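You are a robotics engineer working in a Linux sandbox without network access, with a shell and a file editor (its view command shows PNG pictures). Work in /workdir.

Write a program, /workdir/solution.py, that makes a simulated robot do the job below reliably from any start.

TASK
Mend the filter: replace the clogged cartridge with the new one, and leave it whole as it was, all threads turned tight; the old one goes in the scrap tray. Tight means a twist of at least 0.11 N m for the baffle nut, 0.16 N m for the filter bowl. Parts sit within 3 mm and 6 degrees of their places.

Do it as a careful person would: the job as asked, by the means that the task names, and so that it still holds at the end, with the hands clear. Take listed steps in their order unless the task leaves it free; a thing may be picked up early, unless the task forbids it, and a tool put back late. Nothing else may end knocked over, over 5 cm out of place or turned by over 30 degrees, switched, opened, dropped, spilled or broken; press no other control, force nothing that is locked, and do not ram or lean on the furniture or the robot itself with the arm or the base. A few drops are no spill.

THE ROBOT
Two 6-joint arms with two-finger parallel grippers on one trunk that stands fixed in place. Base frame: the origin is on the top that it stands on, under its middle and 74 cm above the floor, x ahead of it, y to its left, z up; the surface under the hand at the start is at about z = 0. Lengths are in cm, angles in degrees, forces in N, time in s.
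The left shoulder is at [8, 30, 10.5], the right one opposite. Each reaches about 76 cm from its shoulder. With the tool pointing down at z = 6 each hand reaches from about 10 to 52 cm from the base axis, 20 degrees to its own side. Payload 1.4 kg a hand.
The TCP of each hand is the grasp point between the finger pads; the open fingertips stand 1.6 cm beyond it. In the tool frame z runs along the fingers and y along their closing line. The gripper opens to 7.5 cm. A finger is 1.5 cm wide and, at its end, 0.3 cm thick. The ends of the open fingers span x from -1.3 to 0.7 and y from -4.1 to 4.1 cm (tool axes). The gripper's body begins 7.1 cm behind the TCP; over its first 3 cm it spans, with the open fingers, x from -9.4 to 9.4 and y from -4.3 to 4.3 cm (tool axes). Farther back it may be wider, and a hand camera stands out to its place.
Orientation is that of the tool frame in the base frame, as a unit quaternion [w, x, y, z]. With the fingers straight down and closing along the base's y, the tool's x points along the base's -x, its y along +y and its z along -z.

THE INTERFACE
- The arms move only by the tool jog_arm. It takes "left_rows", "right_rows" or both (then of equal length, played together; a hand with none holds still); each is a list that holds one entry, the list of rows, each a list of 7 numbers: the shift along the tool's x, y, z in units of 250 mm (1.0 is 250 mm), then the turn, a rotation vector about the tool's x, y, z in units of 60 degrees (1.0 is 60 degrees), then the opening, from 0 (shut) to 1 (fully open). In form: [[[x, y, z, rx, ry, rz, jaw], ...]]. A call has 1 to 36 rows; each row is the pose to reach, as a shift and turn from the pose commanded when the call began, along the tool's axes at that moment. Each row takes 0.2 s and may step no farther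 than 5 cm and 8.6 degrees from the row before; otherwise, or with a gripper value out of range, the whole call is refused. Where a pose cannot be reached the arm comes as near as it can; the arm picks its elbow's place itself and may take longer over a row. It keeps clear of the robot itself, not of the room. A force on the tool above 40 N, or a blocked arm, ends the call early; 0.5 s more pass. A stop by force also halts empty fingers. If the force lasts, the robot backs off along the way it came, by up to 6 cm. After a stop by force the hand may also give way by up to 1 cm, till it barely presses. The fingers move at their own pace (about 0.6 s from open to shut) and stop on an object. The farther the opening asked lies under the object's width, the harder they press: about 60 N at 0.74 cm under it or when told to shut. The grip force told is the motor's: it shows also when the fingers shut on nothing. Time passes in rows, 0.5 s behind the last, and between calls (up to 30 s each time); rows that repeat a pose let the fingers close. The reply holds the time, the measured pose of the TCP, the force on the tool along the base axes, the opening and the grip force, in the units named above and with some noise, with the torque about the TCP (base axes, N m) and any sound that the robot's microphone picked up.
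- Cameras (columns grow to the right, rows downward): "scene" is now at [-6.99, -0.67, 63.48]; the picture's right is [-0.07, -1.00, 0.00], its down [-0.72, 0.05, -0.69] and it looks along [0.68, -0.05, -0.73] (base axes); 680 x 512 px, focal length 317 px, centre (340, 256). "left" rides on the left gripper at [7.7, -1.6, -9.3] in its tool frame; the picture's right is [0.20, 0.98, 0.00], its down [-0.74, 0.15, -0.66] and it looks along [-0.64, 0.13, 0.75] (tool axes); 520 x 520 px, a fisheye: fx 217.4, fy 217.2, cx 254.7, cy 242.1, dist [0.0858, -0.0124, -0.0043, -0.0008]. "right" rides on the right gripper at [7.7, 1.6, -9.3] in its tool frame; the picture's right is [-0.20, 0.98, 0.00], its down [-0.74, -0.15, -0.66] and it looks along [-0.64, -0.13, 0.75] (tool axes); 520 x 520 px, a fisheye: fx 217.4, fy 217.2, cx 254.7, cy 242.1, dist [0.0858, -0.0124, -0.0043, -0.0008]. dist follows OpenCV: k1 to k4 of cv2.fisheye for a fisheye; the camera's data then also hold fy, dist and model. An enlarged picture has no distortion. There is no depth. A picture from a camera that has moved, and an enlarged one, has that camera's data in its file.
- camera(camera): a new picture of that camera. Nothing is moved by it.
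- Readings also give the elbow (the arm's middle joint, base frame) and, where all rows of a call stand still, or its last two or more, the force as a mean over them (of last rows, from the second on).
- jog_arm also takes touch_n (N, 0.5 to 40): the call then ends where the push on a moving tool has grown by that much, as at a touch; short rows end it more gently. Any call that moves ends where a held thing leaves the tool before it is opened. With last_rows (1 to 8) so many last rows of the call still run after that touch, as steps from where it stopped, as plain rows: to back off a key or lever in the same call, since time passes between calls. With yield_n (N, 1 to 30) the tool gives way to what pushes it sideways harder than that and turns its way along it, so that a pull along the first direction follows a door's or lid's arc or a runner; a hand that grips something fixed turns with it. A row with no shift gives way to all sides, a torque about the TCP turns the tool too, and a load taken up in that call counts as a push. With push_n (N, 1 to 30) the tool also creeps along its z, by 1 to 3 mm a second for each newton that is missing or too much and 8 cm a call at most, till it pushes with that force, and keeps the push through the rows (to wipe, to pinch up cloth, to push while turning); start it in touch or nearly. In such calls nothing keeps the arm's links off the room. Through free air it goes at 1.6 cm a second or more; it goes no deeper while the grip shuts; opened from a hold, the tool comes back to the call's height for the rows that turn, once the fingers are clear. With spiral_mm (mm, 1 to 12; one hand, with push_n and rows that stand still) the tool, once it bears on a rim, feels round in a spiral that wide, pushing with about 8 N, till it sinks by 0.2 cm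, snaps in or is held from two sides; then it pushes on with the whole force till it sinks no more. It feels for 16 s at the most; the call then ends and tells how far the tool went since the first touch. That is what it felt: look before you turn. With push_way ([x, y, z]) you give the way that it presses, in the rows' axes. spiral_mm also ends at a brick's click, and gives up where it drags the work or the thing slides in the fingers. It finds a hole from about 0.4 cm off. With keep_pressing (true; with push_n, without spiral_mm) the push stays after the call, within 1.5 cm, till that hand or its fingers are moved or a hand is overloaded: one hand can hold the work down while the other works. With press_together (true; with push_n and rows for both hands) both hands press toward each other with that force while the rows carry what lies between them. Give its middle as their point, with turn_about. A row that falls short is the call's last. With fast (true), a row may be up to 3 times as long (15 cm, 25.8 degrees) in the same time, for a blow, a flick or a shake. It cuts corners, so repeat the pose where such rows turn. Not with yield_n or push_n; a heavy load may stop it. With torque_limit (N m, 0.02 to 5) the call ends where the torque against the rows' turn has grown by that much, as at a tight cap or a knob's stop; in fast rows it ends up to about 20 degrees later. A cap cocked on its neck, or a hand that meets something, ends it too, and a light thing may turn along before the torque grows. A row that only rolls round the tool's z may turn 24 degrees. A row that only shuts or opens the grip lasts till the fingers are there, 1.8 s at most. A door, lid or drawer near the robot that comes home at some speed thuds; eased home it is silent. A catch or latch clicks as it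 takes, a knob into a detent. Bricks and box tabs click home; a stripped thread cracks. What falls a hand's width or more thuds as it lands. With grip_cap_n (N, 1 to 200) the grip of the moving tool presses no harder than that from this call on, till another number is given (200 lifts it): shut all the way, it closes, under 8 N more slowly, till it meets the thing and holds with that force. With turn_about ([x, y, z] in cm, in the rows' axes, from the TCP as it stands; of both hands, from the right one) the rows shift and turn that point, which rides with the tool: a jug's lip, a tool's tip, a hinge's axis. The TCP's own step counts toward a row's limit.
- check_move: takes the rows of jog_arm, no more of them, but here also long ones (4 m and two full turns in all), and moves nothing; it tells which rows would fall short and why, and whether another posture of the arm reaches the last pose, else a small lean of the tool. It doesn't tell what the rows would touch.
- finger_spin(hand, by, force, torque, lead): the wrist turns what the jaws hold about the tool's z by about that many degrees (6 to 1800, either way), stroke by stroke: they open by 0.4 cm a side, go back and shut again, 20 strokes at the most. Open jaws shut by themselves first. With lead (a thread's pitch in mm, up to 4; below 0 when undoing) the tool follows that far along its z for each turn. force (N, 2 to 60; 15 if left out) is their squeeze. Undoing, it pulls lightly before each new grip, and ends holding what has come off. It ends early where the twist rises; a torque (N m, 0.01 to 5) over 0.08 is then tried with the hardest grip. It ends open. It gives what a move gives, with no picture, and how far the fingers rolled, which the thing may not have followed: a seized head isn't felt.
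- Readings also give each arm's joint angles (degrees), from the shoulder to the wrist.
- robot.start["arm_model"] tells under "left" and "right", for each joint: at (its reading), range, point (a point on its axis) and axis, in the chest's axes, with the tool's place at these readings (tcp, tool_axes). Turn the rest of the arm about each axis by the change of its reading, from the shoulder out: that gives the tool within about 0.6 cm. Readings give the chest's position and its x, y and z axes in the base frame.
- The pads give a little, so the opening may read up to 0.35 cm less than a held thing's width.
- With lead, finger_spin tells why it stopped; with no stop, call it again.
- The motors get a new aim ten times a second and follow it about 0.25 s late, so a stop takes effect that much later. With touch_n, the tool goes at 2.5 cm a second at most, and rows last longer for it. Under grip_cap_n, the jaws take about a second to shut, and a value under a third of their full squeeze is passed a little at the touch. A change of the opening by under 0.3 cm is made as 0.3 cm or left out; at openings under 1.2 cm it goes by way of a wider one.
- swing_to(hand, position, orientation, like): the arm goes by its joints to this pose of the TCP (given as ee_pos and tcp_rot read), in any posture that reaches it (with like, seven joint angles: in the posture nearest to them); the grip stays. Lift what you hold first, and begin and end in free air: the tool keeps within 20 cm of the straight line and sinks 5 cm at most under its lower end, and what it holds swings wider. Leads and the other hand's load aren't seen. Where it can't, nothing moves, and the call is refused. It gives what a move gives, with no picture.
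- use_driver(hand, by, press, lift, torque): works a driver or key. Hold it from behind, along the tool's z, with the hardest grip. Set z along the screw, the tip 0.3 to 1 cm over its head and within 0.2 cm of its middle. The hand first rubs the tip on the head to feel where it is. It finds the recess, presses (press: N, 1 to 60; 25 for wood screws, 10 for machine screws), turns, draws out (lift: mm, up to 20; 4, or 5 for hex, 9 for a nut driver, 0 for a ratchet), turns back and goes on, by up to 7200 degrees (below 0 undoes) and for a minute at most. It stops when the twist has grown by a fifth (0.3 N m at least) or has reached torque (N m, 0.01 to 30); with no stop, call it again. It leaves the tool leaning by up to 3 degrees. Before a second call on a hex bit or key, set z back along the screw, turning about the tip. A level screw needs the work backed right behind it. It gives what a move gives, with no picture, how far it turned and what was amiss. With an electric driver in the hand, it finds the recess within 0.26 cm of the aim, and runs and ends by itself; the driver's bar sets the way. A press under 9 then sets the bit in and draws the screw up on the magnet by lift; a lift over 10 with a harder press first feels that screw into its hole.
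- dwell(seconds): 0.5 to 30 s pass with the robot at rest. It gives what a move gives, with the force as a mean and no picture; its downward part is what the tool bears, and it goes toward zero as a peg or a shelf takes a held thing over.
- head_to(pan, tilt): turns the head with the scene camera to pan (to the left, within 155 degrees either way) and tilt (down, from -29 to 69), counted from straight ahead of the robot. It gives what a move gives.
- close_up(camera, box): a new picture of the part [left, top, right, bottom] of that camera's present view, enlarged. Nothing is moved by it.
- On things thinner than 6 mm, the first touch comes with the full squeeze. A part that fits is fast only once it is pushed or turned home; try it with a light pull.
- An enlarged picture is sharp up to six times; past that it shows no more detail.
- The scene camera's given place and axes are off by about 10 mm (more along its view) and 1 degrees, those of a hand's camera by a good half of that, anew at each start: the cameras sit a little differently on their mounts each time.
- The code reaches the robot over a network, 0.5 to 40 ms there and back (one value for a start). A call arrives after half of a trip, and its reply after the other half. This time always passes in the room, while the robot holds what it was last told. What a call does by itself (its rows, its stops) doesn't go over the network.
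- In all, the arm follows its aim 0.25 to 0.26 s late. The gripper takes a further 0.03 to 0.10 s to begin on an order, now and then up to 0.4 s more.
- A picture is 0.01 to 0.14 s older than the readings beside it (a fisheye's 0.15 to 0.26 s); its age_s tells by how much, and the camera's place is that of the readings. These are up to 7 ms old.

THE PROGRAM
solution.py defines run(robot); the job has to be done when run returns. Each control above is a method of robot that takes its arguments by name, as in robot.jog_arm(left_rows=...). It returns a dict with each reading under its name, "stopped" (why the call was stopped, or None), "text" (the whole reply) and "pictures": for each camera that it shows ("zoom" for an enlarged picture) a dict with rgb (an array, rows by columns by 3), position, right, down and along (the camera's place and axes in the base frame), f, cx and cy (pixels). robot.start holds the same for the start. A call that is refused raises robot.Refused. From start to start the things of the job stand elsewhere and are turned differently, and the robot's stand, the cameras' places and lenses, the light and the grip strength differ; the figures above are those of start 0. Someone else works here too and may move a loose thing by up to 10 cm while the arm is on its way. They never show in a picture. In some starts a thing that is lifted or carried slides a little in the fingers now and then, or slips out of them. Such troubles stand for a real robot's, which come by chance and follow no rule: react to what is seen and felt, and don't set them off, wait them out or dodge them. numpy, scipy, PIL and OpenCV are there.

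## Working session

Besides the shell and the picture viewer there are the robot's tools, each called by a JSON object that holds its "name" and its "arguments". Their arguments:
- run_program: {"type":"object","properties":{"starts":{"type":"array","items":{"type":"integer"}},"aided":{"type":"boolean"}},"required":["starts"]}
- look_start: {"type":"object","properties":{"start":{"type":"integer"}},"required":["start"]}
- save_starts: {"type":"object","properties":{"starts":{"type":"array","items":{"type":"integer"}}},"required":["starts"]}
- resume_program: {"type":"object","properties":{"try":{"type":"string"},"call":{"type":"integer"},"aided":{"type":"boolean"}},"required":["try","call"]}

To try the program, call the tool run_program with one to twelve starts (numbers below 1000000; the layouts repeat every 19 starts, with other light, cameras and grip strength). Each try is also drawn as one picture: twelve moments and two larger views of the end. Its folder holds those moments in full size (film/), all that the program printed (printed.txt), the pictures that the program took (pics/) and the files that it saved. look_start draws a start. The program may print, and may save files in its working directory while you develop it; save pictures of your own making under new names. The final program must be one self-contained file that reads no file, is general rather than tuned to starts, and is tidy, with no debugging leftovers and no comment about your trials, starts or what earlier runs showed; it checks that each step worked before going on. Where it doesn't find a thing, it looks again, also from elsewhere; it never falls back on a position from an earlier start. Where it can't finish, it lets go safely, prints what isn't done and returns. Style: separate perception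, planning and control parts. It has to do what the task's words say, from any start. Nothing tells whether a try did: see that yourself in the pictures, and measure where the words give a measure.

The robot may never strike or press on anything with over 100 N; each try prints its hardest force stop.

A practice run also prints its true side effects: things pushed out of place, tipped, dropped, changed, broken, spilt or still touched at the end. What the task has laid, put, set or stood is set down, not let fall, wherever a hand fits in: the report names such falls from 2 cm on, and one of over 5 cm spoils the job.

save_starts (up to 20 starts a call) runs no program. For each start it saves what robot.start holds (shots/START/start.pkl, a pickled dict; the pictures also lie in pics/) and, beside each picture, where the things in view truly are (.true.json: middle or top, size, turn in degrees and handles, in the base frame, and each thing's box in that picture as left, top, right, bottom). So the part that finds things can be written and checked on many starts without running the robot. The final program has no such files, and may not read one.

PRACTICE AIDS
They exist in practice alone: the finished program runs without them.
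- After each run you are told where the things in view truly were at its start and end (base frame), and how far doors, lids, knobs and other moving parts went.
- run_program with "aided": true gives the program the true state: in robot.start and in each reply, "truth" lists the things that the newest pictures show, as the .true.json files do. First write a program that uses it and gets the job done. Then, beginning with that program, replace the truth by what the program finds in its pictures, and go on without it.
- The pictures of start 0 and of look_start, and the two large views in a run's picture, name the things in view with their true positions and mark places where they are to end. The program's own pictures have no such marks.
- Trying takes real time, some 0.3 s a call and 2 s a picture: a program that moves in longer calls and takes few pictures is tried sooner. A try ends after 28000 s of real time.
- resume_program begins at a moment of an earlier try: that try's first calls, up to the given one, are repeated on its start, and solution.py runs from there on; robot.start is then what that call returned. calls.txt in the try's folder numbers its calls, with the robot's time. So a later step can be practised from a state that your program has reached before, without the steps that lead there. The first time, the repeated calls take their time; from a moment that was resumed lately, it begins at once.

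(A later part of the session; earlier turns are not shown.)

```bash
cd /workdir; ls; wc -l src/*.py; cat dev/build.sh dev/final.sh; cat src/f_job.py
```

```text
__pycache__
dev
pics
runs
shots
solution.py
src
src_old
src_v1
src_v2
src_v3
src_v4
src_v5
src_v6
src_v7a
start0
  121 src/a_head.py
  235 src/b_view.py
  217 src/c_part.py
  119 src/d_arm.py
  205 src/d_plan.py
   68 src/dbg.py
  238 src/e_hand.py
  572 src/f_job.py
 1775 total
#!/bin/bash
cd /workdir/src
cat [a-y]_*.py dbg.py "${@/#//workdir/dev/}" > /workdir/solution.py
python3 -m py_compile /workdir/solution.py
#!/bin/bash
cd /workdir/src
python3 - <<'P'
import glob,re
parts=[re.sub(r'(?m)^\s*debug\w*\(.*\n','',open(f).read().replace('\n\n    debug','\n\n@@    debug')).strip('\n') for f in sorted(glob.glob('[a-y]_*.py'))]
open('/workdir/solution.py','w').write('\n\n\n'.join(parts)+'\n')
P
python3 -m py_compile /workdir/solution.py; grep -n "debug\|@@" /workdir/solution.py


@dataclass(frozen=True)
class Thread:
    pitch: float
    turns: float
    torque: float       # N m to tighten it with, well above the least that counts as tight

    def lead(self, degrees):
        return self.pitch * degrees / 360


THREADS = {BOWL: Thread(0.2, 3, 0.28), NUT: Thread(0.1, 6, 0.34)}
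STROKE = 120
SETTLING = 0.7                  # the bowl slides down this last bit by its own weight
NIPPLE = (13.5, 0.3, 1.6)       # the height, and the least and greatest width, of the bowl's drain nipple
DOUBT = 0.15                    # how much better a thing has to show where a mistake is likely
TRIES = 4


def rest_height(part):
    """The height of a part's foot when it is laid on the filter and not yet screwed down."""
    thread = THREADS.get(part)
    return part.seat + (thread.pitch * thread.turns if thread else 0.0)


class Job:
    """The steps of the job, each with its check."""

    def __init__(self, robot):
        self.link = Link(robot)
        self.scene = Scene()
        self.hands = {}
        self.active = None
        self.is_latched = True

    # ---- getting about

    def prepare(self):
        view = View(self.link.robot.start["pictures"]["scene"])
        pan, tilt = self.link.readings["head pan, tilt"]
        for turn in (10, -10, 0, None):
            self.board = find_board(view)
            if self.board is not None:
                break
            if turn is None:
                raise Trouble("the service board is not to be seen")
            self.link.call("head_to", pan=pan + turn, tilt=tilt + 5)
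            view = View(self.link.picture("scene"))
        self.scene_error = inverse(view.told) @ self.board @ view.pose
        self.hands = {side: Hand(self.link, side, self.board) for side in ("left", "right")}
        self.planner = Planner(self.scene, {side: hand.arm for side, hand in self.hands.items()})
        for hand in reversed(self.hands.values()):
            self.calibrate(hand)
        view.board_colour = view.measure_board_colour()
        for thing in (TRAY, NEW):
            self.find(thing, view)

    def calibrate(self, hand):
        """Finds the camera's place on the hand, then the hand's place over the board."""
        sign = 1 if hand.side == "left" else -1
        hand.move(tool_pose(hand.pose()[:3, 3] + (-3, 0, 8), 0, 25))
        for yaw, lean in ((0, 60), (25, 60), (-25, 45), (0, 25), (-25, 25)):
            hand.move(tool_pose(transform(hand.from_base, (37, sign * 30, 30)), sign * yaw, lean))
            if hand.calibrate_mount():
                break
        self.use(hand)
        for x, y, yaw in ((-12, 15, 0), (-6, 14, -20), (-10, 10, -20), (-13, 8, 0), (-4, 16, -35), (-9, 18, 0)):
            hand.move(tool_pose((x, sign * y, 19), sign * yaw, 18))
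            hand.look()
            if hand.is_calibrated():
                return
        raise Trouble(f"the {hand.side} camera does not see the board")

    def use(self, hand):
        """Sends the hand that worked last out of the way, unless it is this one."""
        if self.active not in (hand, None):
            idle = self.active
            sign = 1 if idle.side == "left" else -1
            self.travel(idle, tool_pose(transform(idle.from_base, (30, sign * 37, 23)), 0, 28))
        self.active = hand

    def travel(self, hand, goal):
        for _ in range(2):
            if not hand.move(*self.scene.route(hand.shape(), hand.pose(), goal))["stopped"]:
                return
            hand.move(raised(hand.pose(), 2))
        raise Setback(f"the {hand.side} hand met something on its way")

    # ---- finding things

    def scene_view(self):
        view = View(self.link.picture("scene"))
        view.pose = inverse(self.board) @ view.told @ self.scene_error
        locate_camera(view)
        view.board_colour = view.measure_board_colour()
        return view

    def lookouts(self):
        """Views of the board from one place after another."""
        self.use(None)
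        yield self.scene_view()
        for (side, sign), x in product((("left", 1), ("right", -1)), (0, -10)):
            hand = self.hands[side]
            self.use(hand)
            spot = np.array([x, sign * 13, 19])
            self.travel(hand, tool_pose(spot, hand.arm.heading(spot), 28))
            yield hand.look()

    def search(self, thing, view):
        """Looks for a thing in a view and notes where it is.

        It has to show clearly to overrule a noted place, or where a hand has gone for it in vain.
        """
        yaws = range(0, 180, 15) if thing is TRAY else [self.scene.yaws.get(thing, 0)]
        stances = [upright((0, 0, 0), yaw) for yaw in yaws]
        place, score = search_part(view, thing, stances, self.scene.possible_spots(thing))
        debug_fit("search", self, thing, place, score, view)
        if thing in self.scene.places or self.planner.has_failed_at(place[:3, 3]):
            score -= DOUBT
        if score > thing.score:
            self.scene.places[thing] = place
        return score > thing.score

    def find(self, thing, view):
        """Finds a thing whose place is not known, from other viewpoints too if this view fails."""
        self.scene.places.pop(thing, None)
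        if not any(self.search(thing, view) for view in chain([view], self.lookouts())):
            raise Trouble(f"the {thing.name} is not to be found")

    def sight(self, thing, view):
        """Where a view shows a thing close to its noted place, or None."""
        expected = self.scene.places[thing]
        place, score = fit_part(view, thing, expected, level_spans(thing, expected, 1.0))
        debug_fit("confirm", self, thing, place, score, view)
        return place if score > thing.score else None

    def confirm(self, thing, hand, view=None):
        """Checks from nearby that a thing is where it is expected, and takes note of any small offset."""
        place = self.sight(thing, view or hand.look())
        if place is None:
            return False
        if self.scene.is_mounted(thing):
            hand.correct(*(transform(at, thing.hold * UP) for at in (place, self.scene.places[thing])))
        else:
            self.scene.places[thing] = place
        return True

    def review(self, hand):
        """Takes note of loose things that have gone from their places and show clearly elsewhere."""
        views = hand.look_past_load(), self.scene_view()
        for thing in self.scene.loose():
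            if all(self.sight(thing, view) is None for view in views):
                any(self.search(thing, view) for view in views)

    # ---- taking and leaving parts

    def hover_pose(self, part, tool):
        """The tool pose raised so that the open fingers clear the part, or the whole filter."""
        top = self.scene.top() if self.scene.is_mounted(part) else self.scene.foot(part)[2] + part.height
        return raised(tool, top + HOVER + 1.7 - tool[2, 3])

    def reach_for(self, part, *destinations):
        """Brings the open fingers of a fitting hand round the part; returns that hand and the hold.

        The hand is to reach any destination too, and for a part that has one, others are moved aside.
        """
        for _ in range(8):
            foot = self.scene.foot(part)
            merit, side, lean = self.planner.choose(part, [foot, *destinations])
            if merit < 0.25 and destinations and (other := self.planner.hindrance(part, [foot, *destinations])):
                self.persist(self.move_aside, other)
                continue
            if merit < -0.3:
                break
            hand, hold = self.hands[side], nominal_hold(part, lean)
            yaw = self.planner.best_yaw(side, part, hold, foot)[1]
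            debug("PLAN", part.name, side, "lean", lean, "yaw %.0f merit %.2f" % (yaw, merit))
            if self.come_over(hand, part, hold, yaw) and self.come_down(hand, part, hold, yaw):
                return hand, hold
            self.planner.failures.append((side, foot, yaw))
        raise Trouble(f"no hand can get at the {part.name}")

    def come_over(self, hand, part, hold, yaw):
        """Centres the open fingers over a part; if it is not there, finds it and returns false."""
        self.use(hand)
        hand.opening = opening_for(part)
        for _ in range(2):
            self.travel(hand, self.hover_pose(part, holding(hold, self.scene.foot(part), yaw)))
            view = hand.look()
            if not self.confirm(part, hand, view):
                self.find(part, view)
                return False
        hand.settle(self.hover_pose(part, holding(hold, self.scene.foot(part), yaw)), 0.15)
        return True

    def come_down(self, hand, part, hold, yaw):
        """Lowers the open fingers round a part; if they meet something, raises them and returns false."""
        tool = holding(hold, self.scene.foot(part), yaw)
        if not hand.approach(tool):
            if self.scene.is_mounted(part):
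                self.confirm(part, hand)
            if hand.settle(tool) < 0.35:
                return True
        hand.move(self.hover_pose(part, tool), stride=1.2)
        return False

    def lift(self, hand):
        """Takes the held part up from where it stands, and clear of the filter if it is on it."""
        self.scene.places.pop(hand.load, None)
        height = self.scene.top() - hand.foot()[2] if is_on_axis(hand.foot()) else 0
        hand.move(raised(hand.pose(), max(height, 0) + HOVER), stride=0.8)

    def withdraw(self, hand, part):
        hand.release(opening_for(part))
        hand.move(max(hand.pose(), self.hover_pose(part, hand.pose()), key=lambda tool: tool[2, 3]), stride=1.2)

    def carry_over(self, hand, foot):
        """Carries the held part to hang over a spot; returns the hand's yaw there."""
        self.use(hand)
        yaw = self.planner.best_yaw(hand.side, hand.load, hand.hold, foot)[1]
        self.travel(hand, holding(hand.hold, foot + (HOVER + hand.load.slack) * UP, yaw))
        hand.check_hold()
        return yaw

    def set_down(self, hand, foot, yaw):
        """Lowers the held part till it stands on the spot below, lets go and looks that it stands."""
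        part = hand.load
        hand.settle(holding(hand.hold, (*foot[:2], hand.foot()[2]), yaw), 0.2)
        if not hand.approach(holding(hand.hold, foot + 0.3 * UP, yaw)):
            hand.creep(holding(hand.hold, foot - 0.8 * UP, yaw))
        debug("set down at %.2f" % (hand.foot()[2] - foot[2]))
        if hand.foot()[2] > foot[2] + 1.2:
            self.planner.failures.append((hand.side, foot, yaw))
            raise Setback(f"the {part.name} meets something on its way down")
        self.scene.yaws[part] = yaw_of(hand.pose() @ hand.hold)
        self.scene.places[part] = upright((*hand.foot()[:2], foot[2]), self.scene.yaws[part])
        self.withdraw(hand, part)
        view = hand.look()
        if not self.confirm(part, hand, view):
            self.search(part, view)

    def park(self, hand):
        """Stands the held part on a free spot of the board."""
        self.review(hand)
        foot = self.planner.parking_spot(hand.side, hand.load, hand.hold)
        self.set_down(hand, foot, self.carry_over(hand, foot))

    def scrap(self, hand):
        """Stands the held part in the tray."""
        self.review(hand)
        yaw = self.carry_over(hand, self.planner.tray_spot())
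        view = hand.look_past_load()
        if not self.confirm(TRAY, hand, view):
            self.find(TRAY, view)
            yaw = self.carry_over(hand, self.planner.tray_spot())
            self.confirm(TRAY, hand, hand.look_past_load())
        self.set_down(hand, self.planner.tray_spot(), yaw)
        if not self.scene.is_scrapped(OLD):
            raise Setback(f"the {OLD.name} is not in the tray")

    def move_aside(self, part):
        hand, _ = self.reach_for(part)
        hand.grasp(part, self.scene.places[part])
        self.lift(hand)
        self.park(hand)

    def comes_off(self, hand):
        """Lifts the held part a little and looks whether the filter's head stays down."""
        before, start = hand.look(), hand.pose()
        hand.move(raised(start, 1.0), stride=0.25)
        if hand.pose()[2, 3] < start[2, 3] + 0.85:
            hand.move(raised(start, 1.0), stride=0.25)
        rise = head_rise(before, hand.look())
        debug_rise(self, rise)
        if rise > 0.25:
            hand.move(start, stride=0.15)
        return rise <= 0.25

    def take_off(self, part):
        """Takes the outermost part off the filter and parks it, or leaves it in the tray."""
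        if not self.scene.is_mounted(part) and (part is not OLD or self.scene.is_scrapped(part)):
            return
        if self.is_latched:
            self.unlatch_guard()
        hand, hold = self.reach_for(part, *[self.planner.tray_spot()] * (part is OLD))
        if part in THREADS:
            self.unscrew(hand, part, hold)
        else:
            hand.grasp(part, self.scene.places[part])
            if self.scene.is_mounted(part) and not self.comes_off(hand):
                self.is_latched = part is GUARD
                raise Setback(f"the {part.name} does not come off")
        self.lift(hand)
        (self.scrap if part is OLD else self.park)(hand)

    def put_on(self, part):
        """Fetches a part, sets it on the filter and makes it fast."""
        hand, hold = self.reach_for(part, rest_height(part) * UP)
        hand.grasp(part, self.scene.places[part])
        if not self.scene.is_mounted(part) or self.scene.foot(part)[2] > rest_height(part) + 0.3:
            self.lift(hand)
            self.seat(hand)
        if part in THREADS:
            self.screw_on(hand, part, hold)
        elif part is GUARD:
            self.click_on(hand)
        self.scene.places[part] = upright(part.seat * UP)
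        self.withdraw(hand, part)
        if not any(self.sight(part, look()) is not None for look in (hand.look, self.scene_view)):
            raise Setback(f"the {part.name} is not seen in its place")

    def seat(self, hand):
        """Carries the held part over the filter and lowers it into its place."""
        part, yaw = hand.load, hand.arm.heading(np.zeros(3))
        if part is GUARD:
            yaw = np.clip(yaw_of(inverse(hand.hold)), yaw - STROKE / 2, yaw + STROKE / 2)
        lower = self.slip_over if part is BOWL else self.feel_in
        over = (self.scene.top() + HOVER) * UP
        self.travel(hand, holding(hand.hold, over + part.slack * UP, yaw))
        hand.check_hold()
        for count in (3, 7, 27):
            hand.move(holding(hand.hold, over, yaw), stride=1.0)
            if hand.check_hold() > part.slack / 2:
                raise Setback(f"the {part.name} has slid to the fingertips")
            if lower(hand, seating_offsets(yaw)[:count], yaw):
                self.scene.places[part] = upright(rest_height(part) * UP)
                return
        raise Setback(f"the {part.name} does not go on")

    def slip_over(self, hand, offsets, yaw):
        """Tries the bowl at these offsets; true once it is round the nut and has settled on its thread.

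        A thread that catches the bowl off centre jerks the filter, and with the fingers shut that can undo the nut.
        """
        view = hand.look()
        hand.refine_hold(view)
        self.confirm(NUT, hand, view)
        for offset in offsets:
            hand.settle(holding(hand.hold, offset + hand.foot()[2] * UP, yaw), 0.05)
            low = holding(hand.hold, offset + (rest_height(BOWL) + SETTLING) * UP, yaw)
            if not hand.approach(low) and hand.settle(low) < 0.3:
                debug_seat(self, hand, offset, yaw, rest_height(BOWL))
                hand.release(opening_for(BOWL))
                return True
            debug_seat(self, hand, offset, yaw, rest_height(BOWL))
            hand.move(raised(hand.pose(), 0.5), stride=0.3)
        return False

    def feel_in(self, hand, offsets, yaw):
        """Tries the held part at these offsets from the filter's axis; true once it sinks into its place."""
        low_enough = 0.45
        if hand.load is NUT:    # it sinks so little that the stud's top is felt first, for comparison
            low_enough = self.touch_down(hand, 0.5 * hand.pose()[:3, 1] * (1, 1, 0), yaw) - 0.3
            hand.move(raised(hand.pose(), 0.5), stride=0.3)
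        for offset in offsets:
            height = self.touch_down(hand, offset, yaw)
            if height < low_enough:
                return True
            if height < 1.5:
                low_enough = max(low_enough, height - 0.4)
            hand.move(raised(hand.pose(), 0.5), stride=0.3)
        return False

    def touch_down(self, hand, offset, yaw):
        """Lowers the held part over the filter till it bears; returns how far above its place it then is."""
        rest = offset + rest_height(hand.load) * UP
        hand.settle(holding(hand.hold, offset + hand.foot()[2] * UP, yaw), 0.05)
        if hand.foot()[2] < rest[2] + 1.3 or not hand.approach(holding(hand.hold, rest + 1.1 * UP, yaw)):
            hand.creep(holding(hand.hold, rest - 0.8 * UP, yaw))
        debug_seat(self, hand, offset, yaw, rest[2])
        return hand.foot()[2] - rest[2]

    # ---- threads

    def turn(self, hand, hold, yaw, foot, **options):
        """Turns the tool about the filter's axis to a yaw, while the part's foot goes to a height."""
        start = np.array([yaw_of(hand.pose()), (hand.pose() @ hold)[2, 3]])
        steps = np.linspace(start, (yaw, foot), int(abs(yaw - start[0]) / 7) + 2)[1:]
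        return hand.move(*[holding(hold, z * UP, angle) for angle, z in steps], **options)

    def regrip(self, hand, part, hold, yaw, look):
        hand.release(2 * part.radius + 1.2)
        self.turn(hand, hold, yaw, self.scene.foot(part)[2])
        if look:
            self.confirm(part, hand)
            hand.settle(holding(hold, self.scene.foot(part), yaw))
        hand.grasp(part, self.scene.places[part])

    def threaded(self, part, degrees):
        """The height of the part's foot after it is undone by so many more degrees."""
        return np.clip(self.scene.foot(part)[2] + THREADS[part].lead(degrees), part.seat, rest_height(part))

    def unscrew(self, hand, part, hold):
        """Turns the part off its thread stroke by stroke and ends holding it."""
        thread, middle = THREADS[part], hand.arm.heading(np.zeros(3))
        due = (rest_height(part) - self.scene.foot(part)[2]) / thread.lead(1) + 120
        for stroke in range(int(6 * thread.turns) + 6):
            self.regrip(hand, part, hold, middle - STROKE / 2, look=stroke % 6 < 2)
            is_last = due <= STROKE / 2
            sweep = STROKE / 2 if is_last else STROKE
            foot = self.threaded(part, sweep)
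            limit = {"torque_limit": 0.15} if due <= STROKE else {}     # past the thread's end it must turn freely
            is_last |= bool(self.turn(hand, hold, middle - STROKE / 2 + sweep, foot, **limit)["stopped"])
            self.scene.places[part] = upright(foot * UP)
            due -= sweep
            if stroke % 6 == 0:
                hand.look()
            if is_last:
                if self.comes_off(hand):
                    return
                due = 300
        raise Trouble(f"the {part.name} does not come off its thread")

    def screw_on(self, hand, part, hold):
        """Turns a part that is laid on its thread down till it is tight."""
        thread, middle, drag = THREADS[part], hand.arm.heading(np.zeros(3)), [0.04]
        if hand.load is None:
            self.regrip(hand, part, hold, middle, look=True)
        for stroke in range(int(6 * thread.turns) + 6):
            if stroke:
                self.regrip(hand, part, hold, middle + STROKE / 2, look=stroke % 6 == 1)
            start, grip = yaw_of(hand.pose()), hold if stroke else hand.hold
            reply = self.turn(hand, grip, middle - STROKE / 2, self.threaded(part, -STROKE) - 0.05,
                              torque_limit=thread.torque / 2)
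            twist = hand.reading("torque")[2]
            if not reply["stopped"] and twist < np.median(drag) + thread.torque / 2:
                drag.append(twist)
            elif self.tighten(hand, grip, middle - STROKE / 2 - 10, np.median(drag) + thread.torque):
                debug("TIGHT", part.name, "stroke", stroke, "+%.0f" % (start - yaw_of(hand.pose())), "Tz", hand.reading("torque")[2], "drag %.2f" % np.median(drag))
                if self.scene.foot(part)[2] < (part.seat + rest_height(part)) / 2:
                    return
                break
            self.scene.places[part] = upright(self.threaded(part, yaw_of(hand.pose()) - start) * UP)
            if stroke == 0:
                hand.look()
        self.unscrew(hand, part, hold)
        self.lift(hand)
        raise Setback(f"the {part.name} does not run down its thread")

    @staticmethod
    def tighten(hand, hold, last_yaw, twist):
        """Turns on in small steps till the wrist feels this twist; false if the stroke ends first."""
        foot, yaw = (hand.pose() @ hold)[2, 3], yaw_of(hand.pose())
        while yaw > last_yaw:
            yaw -= 3 if hand.reading("torque")[2] < twist / 2 else 1
            hand.move(holding(hold, foot * UP, yaw), loaded=True)
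            if hand.reading("torque")[2] > twist:
                return True
        return False

    # ---- the guard's catch

    def close_in(self, hand, grip, standoff):
        """Brings a hand from the side to a grip on the filter; false if it meets something first."""
        self.travel(hand, raised(grip @ pose((0, 0, -standoff - 3)), 4))
        self.confirm(GUARD, hand)
        hand.move(raised(grip @ pose((0, 0, -standoff)), 1))
        self.confirm(GUARD, hand)
        if hand.approach(grip):
            return False
        self.confirm(GUARD, hand)
        return hand.settle(grip, 0.1) < 0.4

    def back_out(self, hand, opening):
        hand.release(opening)
        hand.move(raised(hand.pose() @ pose((0, 0, -5)), 1), raised(hand.pose() @ pose((0, 0, -7)), 4))

    def unlatch_guard(self):
        """One hand holds the filter down by its nipple while the other pulls the guard out of its catch."""
        puller, holder = self.hands["left"], self.hands["right"]
        self.use(holder)
        self.link.sounds.clear()
        holder.opening, puller.opening = 3.0, FULL_OPENING
        if (self.close_in(holder, tool_pose(NIPPLE[0] * UP, 110, 72) @ pose((0, 0, -0.3)), 3)
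                and NIPPLE[1] < holder.set_jaws(0, 25) < NIPPLE[2]):
            if self.close_in(puller, tool_pose((GUARD.seat + 4.5) * UP, -70, 58), 5):
                puller.set_jaws(0)
                self.pull_apart(puller, holder)
            self.back_out(puller, FULL_OPENING)
        self.back_out(holder, 3.0)
        self.is_latched = "pop" not in self.link.sounds
        if self.is_latched:
            self.active = puller
            self.use(holder)
            raise Setback("the bowl guard does not come out of its catch")

    def pull_apart(self, puller, holder):
        """Pulls harder and harder till the catch is heard to give, then eases off."""
        grips = {hand: hand.read_pose() for hand in (puller, holder)}
        for pull in np.arange(4, 45, 2):
            reply = self.link.jog({puller: [puller.pressing(grips[puller], -pull)],
                                   holder: [holder.pressing(grips[holder], min(pull + 1, 33))]})
            if "pop" in self.link.sounds or reply["stopped"]:
                break
        debug("PULL", pull, "heard: pop" in reply["text"])
        self.link.jog({hand: [nudged(hand.aim, difference(grip, hand.aim) * k / 10) for k in range(1, 11)]
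                       for hand, grip in grips.items()})

    def click_on(self, hand):
        """Presses the guard down, harder and harder, till its catch is heard."""
        hand.set_jaws(0)
        start = hand.aim = hand.read_pose()
        for push in np.arange(3, 50, 2):
            reply = self.link.jog({hand: [hand.pressing(start, push)]})
            if "snap" in self.link.sounds or reply["stopped"]:
                break
        debug("CLICK", push, "heard: snap" in reply["text"])
        self.link.jog({hand: line(hand.aim, start, 0.2)})
        if "snap" not in self.link.sounds:
            raise Setback("the bowl guard does not click on")

    # ---- setbacks

    def recover(self, part):
        """Frees the hand after a setback and finds out where the part is now."""
        hand = self.active
        if hand is None or self.is_latched and hand.load is None:
            return
        if part in self.scene.places:
            self.withdraw(hand, part)
        elif hand.load:
            self.lift(hand)
            self.park(hand)
        else:
            debug_trouble(self, "lost " + part.name, "SETBACK")
            hand.release(opening_for(part))
            hand.move(raised(hand.pose(), max(part.height, 3)), stride=1.2)
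            self.find(part, hand.look())

    def persist(self, step, part):
        """Does a step, and after a setback does it again."""
        for attempt in range(TRIES):
            try:
                if attempt:
                    self.recover(part)
                debug_step(self, step.__name__, part)
                return step(part)
            except Setback as setback:
                debug_trouble(self, setback, "SETBACK")
                reason = setback
        raise Trouble(reason)

    def stand_clear(self):
        """Puts down what is still held, if it can, and takes the hand away from the work."""
        for hand in self.hands.values():
            if hand.load:
                with suppress(Trouble):
                    self.use(hand)
                    self.recover(hand.load)
        with suppress(Trouble):
            self.use(None)


def run(robot):
    job = Job(robot)
    debug_begin(job)
    steps = [(job.take_off, part) for part in (GUARD, BOWL, NUT, OLD)]
    steps += [(job.put_on, part) for part in (NEW, NUT, BOWL, GUARD)]
    try:
        job.prepare()
        while steps:
            job.persist(*steps[0])
            del steps[0]
    except Trouble as trouble:
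        debug_trouble(job, trouble, "TROUBLE")
        undone = ", ".join(f"{step.__name__.replace('_', ' ')} the {part.name}" for step, part in steps)
        print(f"Stopped because {trouble}. Not done: {undone}.")
    else:
        print("Done: the filter is mended.")
    job.stand_clear()
    debug_step(job, "end", None)
```

```bash
cd /workdir; cat src/e_hand.py src/d_plan.py
```

```text
# ----------------------------------------------------------------- control

CONTACT = 4.0           # N that a resting tool reads only when it presses on something


class Link:
    """Calls the robot and keeps its latest readings."""

    def __init__(self, robot):
        self.robot = robot
        self.readings = dict(robot.start)
        self.sounds = set()

    def call(self, control, **arguments):
        try:
            reply = getattr(self.robot, control)(**arguments)
        except self.robot.Refused as refusal:
            raise Setback(f"the robot refused a call ({refusal})") from refusal
        self.readings.update(reply)
        self.sounds.update(re.findall(r"heard: (\w+)", reply["text"]))
        return reply

    def picture(self, camera, box=None):
        if box is None:
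            return self.call("camera", camera=camera)["pictures"][camera]
        return self.call("close_up", camera=camera, box=[int(edge) for edge in box])["pictures"]["zoom"]

    def jog(self, plans, rest=2, **options):
        """Sends each hand through its poses (as it would read them) and lets it rest so many rows."""
        rows = {f"{hand.side}_rows": [hand.rows(poses + poses[-1:] * rest)] for hand, poses in plans.items()}
        reply = self.call("jog_arm", **rows, **options)
        for hand, poses in plans.items():
            hand.moves += 1
            hand.aim = hand.read_pose() if reply["stopped"] else poses[-1]
            debug_play(hand, poses, reply, options)
        return reply


class Hand:
    """One arm, steered by where its camera says the tool truly is."""

    def __init__(self, link, side, board):
        self.link, self.side = link, side
        self.from_base = inverse(board)
        start = link.robot.start
        chest = pose(start["chest position"], np.array(start["chest axes"]).T)
        self.arm = Kinematics(start["arm_model"][side], self.from_base @ chest)
        self.error = PoseError()
        self.moves = 0
        self.opening = FULL_OPENING
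        self.mount = inverse(self.read_pose()) @ self.from_base @ View(start["pictures"][side]).told
        self.board_colour = None
        self.aim = self.read_pose()
        self.load = None        # the part in the fingers
        self.hold = None        # its pose in the tool frame

    def reading(self, name):
        return self.link.readings[f"{self.side}_{name}"]

    def joints(self):
        return np.radians(self.reading("joint angles"))[Kinematics.MOVING]

    def read_pose(self):
        w, x, y, z = self.reading("tcp_rot")
        return self.from_base @ pose(self.reading("ee_pos"), Rotation.from_quat([x, y, z, w]).as_matrix())

    def posture(self, joints=None):
        return Posture.of(self.arm, self.joints() if joints is None else joints, self.moves)

    def pose(self):
        """Where the tool truly is."""
        return nudged(self.read_pose(), self.error.predict(self.posture()))

    def foot(self):
        """Where the foot of the held part is."""
        return (self.pose() @ self.hold)[:3, 3]

    def shape(self):
        """Points on the gripper and on the held part, also as low as that could slide."""
        points = gripper_points(self.side, max(self.reading("gripper_width"), self.opening))
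        if self.load is None:
            return points
        rims = transform(self.hold, self.load.rims())
        return np.vstack([points, rims, rims - self.load.slack * UP @ self.pose()[:3, :3]])

    def view(self):
        view = View(self.link.picture(self.side), self.pose() @ self.mount)
        view.hide_fingers(self.pose(), self.reading("gripper_width"))
        view.board_colour = self.board_colour
        return view

    def is_calibrated(self):
        """Whether two views of the board have agreed on where the tool is."""
        return len(self.error.fixes) > 1

    def look(self):
        """Takes a picture and learns from the board's edges in it where the tool truly is."""
        view = self.view()
        was_rough = not self.is_calibrated()
        covariance = locate_camera(view, was_rough)
        tool = view.pose @ inverse(self.mount)
        debug_fix(self, tool, covariance)
        if covariance is not None:
            if was_rough and distance_between(tool, self.pose()) > 1.2:
                self.error = PoseError()
            lever = np.eye(6)
            lever[:3, 3:] = -cross_matrix(tool[:3, 3] - view.pose[:3, 3])
            noise = lever @ covariance @ lever.T + np.diag([0.015] * 3 + [0.001] * 3) ** 2
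            self.error.learn(Fix(self.posture(), np.eye(6), difference(tool, self.read_pose()), noise))
            if was_rough:
                view.board_colour = self.board_colour = view.measure_board_colour()
        view.pose = self.pose() @ self.mount
        return view

    def correct(self, seen, truly):
        """Learns from a point that is seen beside its true place how far off the tool lies sideways."""
        tool, posture = self.pose(), self.posture()
        across = tool[:3, 1]
        slopes = np.r_[across, np.cross(seen - tool[:3, 3], across)][None]
        self.error.learn(Fix(posture, slopes, slopes @ self.error.predict(posture) + across @ (truly - seen), 0.07 ** 2))

    def look_past_load(self):
        view = self.look()
        view.hide(transform(self.pose() @ self.hold, self.load.rims()))
        return view

    def check_hold(self):
        """Looks whether the held part has slid in the fingers; returns how far it has in all."""
        part = self.load
        slide = slide_of(self.look(), part, self.pose() @ self.hold)
        if slide is not None and slide > 0.25:
            self.hold = inverse(self.pose()) @ raised(self.pose() @ self.hold, -slide)
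        return transform(inverse(self.hold), (0, 0, part.depth))[2] - part.hold

    def refine_hold(self, view):
        """Corrects where the held part is taken to lie between the fingers by most of what a view shows."""
        place, score = fit_part(view, self.load, self.pose() @ self.hold, (0.4, 0.4, 0.4, 0, 0, 0), edges=0.6)
        if score > self.load.score:
            shift = (inverse(self.pose()) @ place - self.hold)[:3, 3]
            debug("  REFINE", shift.round(2), "score %.2f" % score)
            self.hold = pose(shift * (0.7, 0, 0.7)) @ self.hold

    def calibrate_mount(self):
        mount = find_camera_mount(View(self.link.picture(self.side, (135, 150, 375, 290)), self.mount))
        debug("mount", None if mount is None else (mount - self.mount)[:3, 3].round(2))
        if mount is not None:
            self.mount = mount
        return mount is not None

    def rows(self, poses):
        steps = [inverse(self.aim) @ reading for reading in poses]
        return [[*(step[:3, 3] / 25).tolist(), *(np.degrees(rotvec_of(step)) / 60).tolist(),
                 self.opening / FULL_OPENING] for step in steps]

    def move(self, *goals, stride=2.5, loaded=False, rest=2, **options):
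        """Moves the tool on straight lines through true poses.

        Unless the tool is loaded, the move also makes up for what it lags behind its last aim.
        """
        if not loaded:
            self.aim = self.read_pose()
        joints = self.joints()
        last = nudged(self.aim, self.error.predict(self.posture(joints)))
        readings = []
        for goal in goals:
            for tool in line(last, goal, stride):
                for _ in range(2):
                    reading = nudged(tool, -self.error.predict(self.posture(joints)))
                    solved = self.arm.solve(reading, joints)
                    joints = joints if solved is None else solved
                readings.append(reading)
            last = goal
        while True:
            batch, readings = readings[:32], readings[32:]
            reply = self.link.jog({self: batch}, 0 if readings else rest, **options)
            if self.load and self.reading("gripper_width") < self.load.width - 0.6:
                part, self.load = self.load, None
                raise Setback(f"the {part.name} slipped out of the fingers")
            if reply["stopped"] or not readings:
                return reply

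    def settle(self, goal, within=0.07):
        """Corrects the tool's pose a few times; returns how far from the goal it stays."""
        for tries_left in range(4, -1, -1):
            miss = difference(goal, self.pose())
            distance = np.linalg.norm(miss[:3])
            if not tries_left or distance < within and np.degrees(np.linalg.norm(miss[3:])) < 1:
                return distance
            self.move(goal)

    def push(self, way):
        """How hard the resting tool presses in a direction."""
        return -self.from_base[:3, :3] @ self.reading("mean force") @ way

    def creep(self, goal):
        """Goes towards the goal in small steps; true if the tool met something and stopped there."""
        way = unit((goal - self.pose())[:3, 3])
        self.aim = self.read_pose()
        for tool in line(self.pose(), goal, 0.15):
            self.move(tool, stride=0.06, loaded=True)
            if self.push(way) > CONTACT:
                return True
        return False

    def approach(self, goal):
        """Goes to the goal at a slow pace; true if the tool met something and stopped there.

        The joints' friction can pass for a touch, so each stop is tested at rest.
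        """
        for touch in (6, 8, 10, 13, 16):
            if not self.move(goal, stride=0.5, touch_n=touch)["stopped"]:
                return False
            if self.creep(line(self.pose(), goal, 0.15)[:3][-1]):
                break
        return True

    def set_jaws(self, opening, force=200):
        self.opening = opening
        self.link.jog({self: [self.aim]}, rest=0, grip_cap_n=force)
        return self.reading("gripper_width")

    def grasp(self, part, place):
        """Shuts the fingers, which centre it between them, on a part that stands at this place."""
        width = self.set_jaws(0, part.squeeze)
        if not -0.4 < width - part.width < 0.85:
            raise Setback(f"the fingers missed the {part.name}")
        hold = inverse(self.pose()) @ place
        self.load, self.hold = part, pose((0, -transform(hold, part.hold * UP)[1], 0)) @ hold

    def release(self, opening):
        self.load = None
        self.set_jaws(opening)

    def pressing(self, reading, force):
        """The command that presses down with a force near this reading, allowing for what has given way."""
        given = np.clip(self.read_pose()[2, 3] - reading[2, 3], -1.5, 1.0)
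        return self.arm.strained(raised(reading, given), self.joints(), -force * UP)


STUD_TOP = 9.5
HEAD_BOXES = np.array([(3.65, 3.65, 1.9), (2.6, 2.6, 5.0), (1.4, 4.2, 4.4), (0.3, 0.3, STUD_TOP)])   # half x, half y, top
LEANS = (20, 28, 36)
HOVER = 1.0             # the gap under a part or a fingertip before it comes down


def gripper_points(side, opening):
    """Points on the fingers, their racks, the wrist and the camera, in the tool frame."""
    def solid(near, far, sections):
        return [(x, y, z) for x0, x1, y0, y1, z in np.linspace(near, far, sections)
                for x in np.linspace(x0, x1, int((x1 - x0) / 1.5) + 2)
                for y in np.linspace(y0, y1, int(abs(y1 - y0) / 1.5) + 2)]

    half = opening / 2
    rack, lens = max(half + 2.7, 7 - half), -1.6 if side == "left" else 1.6
    points = []
    for sign in (-1, 1):
        points += solid((-0.6, 0.7, sign * half, sign * (half + 0.35), 1.6),
                        (-9.5, 0.7, sign * half, sign * (half + 2.7), -5.4), 7)
    points += solid((-9.5, 0.7, -rack, rack, -5.8), (-9.5, 0.7, -rack, rack, -7.1), 2)
    points += solid((-7.4, -1.4, -3, 3, -9), (-7.4, -1.4, -3, 3, -24), 6)
    points += solid((6, 9.4, lens - 1.6, lens + 1.6, -7.7), (6, 9.4, lens - 1.6, lens + 1.6, -11), 3)
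    return np.vstack([points, np.linspace((-1, 0, -12), (7, lens, -9.3), 6)])


def opening_for(part):
    return min(part.width + 2.2, FULL_OPENING)


def nominal_hold(part, lean):
    """The part's pose in the tool frame when it is gripped upright at this lean."""
    return pose([0, 0, part.depth]) @ inverse(tool_pose(part.hold * UP, 0, lean))


def holding(hold, foot, yaw):
    """The tool pose with this yaw that stands a part, so held, upright at foot."""
    return upright(foot, yaw - yaw_of(inverse(hold))) @ inverse(hold)


class Scene:
    """Where the things are that no hand carries, and how far a shape keeps from them."""

    def __init__(self):
        self.places = {part: upright(part.seat * UP) for part in (OLD, NUT, BOWL, GUARD)}
        self.yaws = {}          # how each part was turned when it was last set down

    def foot(self, thing):
        return self.places[thing][:3, 3].copy()

    def is_mounted(self, thing):
        return thing in self.places and is_on_axis(self.foot(thing))

    def is_scrapped(self, part):
        return np.all(np.abs(transform(inverse(self.places[TRAY]), self.foot(part))[:2]) < TRAY_HALF)

    def loose(self):
        """The things that stand about, off the filter."""
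        return [thing for thing in self.places
                if not self.is_mounted(thing) and not (thing is OLD and self.is_scrapped(OLD))]

    def possible_spots(self, thing):
        """Where a thing may stand: near its noted place, or else anywhere about the board or on the filter."""
        spots = plane_grid((0, 0), 13, 28, BOARD_TOP, 1.0 if thing is TRAY else 0.5).reshape(-1, 3)
        spots = spots[np.abs(spots[:, :2]).max(axis=1) > 2.5 + min(thing.radius, 3)]
        spots[np.any(np.abs(spots[:, :2]) > BOARD_HALF, axis=1), 2] = 0
        for other in self.places.keys() - {thing, TRAY}:
            spots = spots[np.linalg.norm(spots - self.foot(other), axis=1) > other.radius]
        if thing in self.places:
            return spots[np.linalg.norm(spots - self.foot(thing), axis=1) < 11]
        if thing is TRAY:
            return spots
        return np.vstack([spots, np.arange(thing.seat, self.top() + 0.2, 0.2)[:, None] * UP])

    @contextmanager
    def supposing(self, part, place):
        """The scene, for a while, with a part at another place; None takes it away."""
        kept = self.places
        self.places = {thing: at for thing, at in {**kept, part: place}.items() if at is not None}
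        yield
        self.places = kept

    def top(self):
        """The height of the filter as far as it is built up."""
        return max([STUD_TOP] + [self.foot(part)[2] + part.height for part in self.places if self.is_mounted(part)])

    def clearance(self, points, ignoring=None):
        """ignoring is a loose part that is about to be touched."""
        x, y, z = points.T
        gaps = [z + 0.8, 0.89 * (11.5 + 0.5 * z - x), np.maximum(34 - np.abs(y), z - 15)]
        gaps += [box_distance(np.abs(points) - box) for box in HEAD_BOXES]
        gaps += [thing.distance(transform(inverse(place), points))
                 for thing, place in self.places.items() if thing is not ignoring]
        return min(gap.min() for gap in gaps)

    def route(self, shape, start, goal):
        """Poses that take the shape from start to goal as low as it safely goes, like a taut string."""
        path = [start] + line(start, goal, 1.5)
        heights = []
        for tool in path:
            points = transform(tool, shape)
            rise = next((rise for rise in np.arange(0, 20, 0.5) if self.clearance(points + rise * UP) > 0.9), 20)
            heights.append(tool[2, 3] + rise + 0.5 * (rise > 0))
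        taut = list(heights)
        for i, j in combinations(range(len(path)), 2):
            taut[i:j + 1] = np.maximum(taut[i:j + 1], np.linspace(heights[i], heights[j], j + 1 - i))
        return [raised(tool, height - tool[2, 3]) for tool, height in zip(path, taut)] + [goal]


class Planner:
    """Chooses hands, grips and places; a merit of 1 means ample room and reach."""

    def __init__(self, scene, arms):
        self.scene, self.arms = scene, arms
        self.failures = []      # the hand, the place and the yaw of approaches that came to nothing

    def has_failed_at(self, foot):
        return any(np.linalg.norm(place - foot) < 2 for _, place, _ in self.failures)

    def best_yaw(self, side, part, hold, foot):
        """The merit and the yaw of the best way to take or leave a part that stands at foot."""
        arm = self.arms[side]
        if is_on_axis(foot):
            tool = holding(hold, foot, arm.heading(foot))
            lift = self.scene.top() + HOVER + part.slack - foot[2]
            return min(1.0, arm.margin(tool), arm.margin(raised(tool, lift))), arm.heading(foot)
        sight = np.linspace(CAMERA, transform(hold, part.height / 2 * UP), 8)
        shape = np.vstack([gripper_points(side, opening_for(part)), sight])
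        options = []
        for swing in range(-90, 91, 15):
            yaw = arm.heading(foot) + swing
            tool = holding(hold, foot, yaw)
            points = transform(tool, shape)
            room = min(self.scene.clearance(points + rise * UP, part) for rise in (0, 2, 4, 6))
            failed = sum(hand == side and np.linalg.norm(place - foot) < 2 and abs(angle - yaw) < 20
                         for hand, place, angle in self.failures)
            options.append((min(room / 2, 1.0) - abs(swing) / 900 - 0.3 * failed, yaw, tool))
        best = (-np.inf, None)
        for room, yaw, tool in sorted(options, key=lambda option: -option[0]):
            if room > best[0]:
                merit = min(room, arm.margin(tool), arm.margin(raised(tool, part.height + 2)))
                best = max(best, (merit, yaw), key=lambda option: option[0])
        return best

    def choose(self, part, feet, favourite="left"):
        """The merit, the hand and the lean that serve the part best at all of these places."""
        best = (-np.inf, None, None)
        for side, lean in product(sorted(self.arms, key=lambda side: side != favourite), LEANS):
            cost = (lean - LEANS[0]) / 100 + 0.2 * (side != favourite)
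            if 1 - cost > best[0]:
                merit = min(self.best_yaw(side, part, nominal_hold(part, lean), foot)[0] for foot in feet)
                best = max(best, (merit - cost, side, lean), key=lambda option: option[0])
        return best

    def hindrance(self, part, feet):
        """The loose part that is best moved aside for a hand to get at this one, if any."""
        best = (self.choose(part, feet)[0] + 0.2, None)
        for other in self.scene.loose():
            if other not in (part, TRAY):
                merit = self.choose(other, [self.scene.foot(other)])[0]
                with self.scene.supposing(other, None):
                    merit = min(merit, self.choose(part, feet)[0])
                best = max(best, (merit, other), key=lambda option: option[0])
        return best[1]

    def parking_spot(self, side, part, hold):
        """A free spot on the board that this hand reaches and that leaves the other parts within reach."""
        scene = self.scene
        spots = plane_grid((-0.5, 0), 7, 21, BOARD_TOP, 1.75).reshape(-1, 3)
        room = [(np.hypot(*spots.T[:2]) - HEAD_BOXES[0, 0] - part.radius) / (4.5 + 0.3 * part.height),
                (np.hypot(*(spots - self.arms[side].points[0]).T[:2]) - 17) / 8]
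        room += [0.3 + np.linalg.norm(spots - place, axis=1) / 8 for _, place, _ in self.failures]
        for thing in scene.loose():
            beside = transform(inverse(scene.places[thing]), spots + UP)
            inside = thing is TRAY and np.all(np.abs(beside[:, :2]) < TRAY_HALF, axis=1)
            gap = np.where(inside, 0, thing.distance(beside)) - part.radius
            room.append(gap / (3.5 + 0.35 * max(part.height, thing.height)))
        rank = np.minimum(np.min(room, axis=0), 1) - np.linalg.norm(spots - (-2, 9, 0), axis=1) / 200
        errands = [(OLD, self.tray_spot()) if thing is TRAY else (thing, scene.foot(thing)) for thing in scene.loose()]

        def access():
            return np.array([self.choose(other, [foot])[0] for other, foot in errands])

        best, unhindered = (-np.inf, None), access()
        for k in np.argsort(-rank)[:90]:
            if rank[k] < best[0]:
                break
            merit = min(rank[k], self.best_yaw(side, part, hold, spots[k])[0])
            if merit > best[0]:
                with scene.supposing(part, pose(spots[k])):
                    merit = min(merit, 1.1 + (access() - unhindered).min(initial=0))
            best = max(best, (merit, spots[k]), key=lambda option: option[0])
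        return best[1]

    def tray_spot(self):
        return self.scene.foot(TRAY) + TRAY_FLOOR * UP


def seating_offsets(yaw):
    """Small level shifts to try a part at, the likeliest first; errors are greatest along the hand's yaw."""
    grid = [(0.15 * (i + j % 2 / 2), 0.13 * j, 0) for i in range(-4, 5) for j in range(-3, 4)]
    return transform(upright((0, 0, 0), yaw), sorted(grid, key=lambda shift: np.hypot(shift[0], 1.5 * shift[1]))[:27])
```

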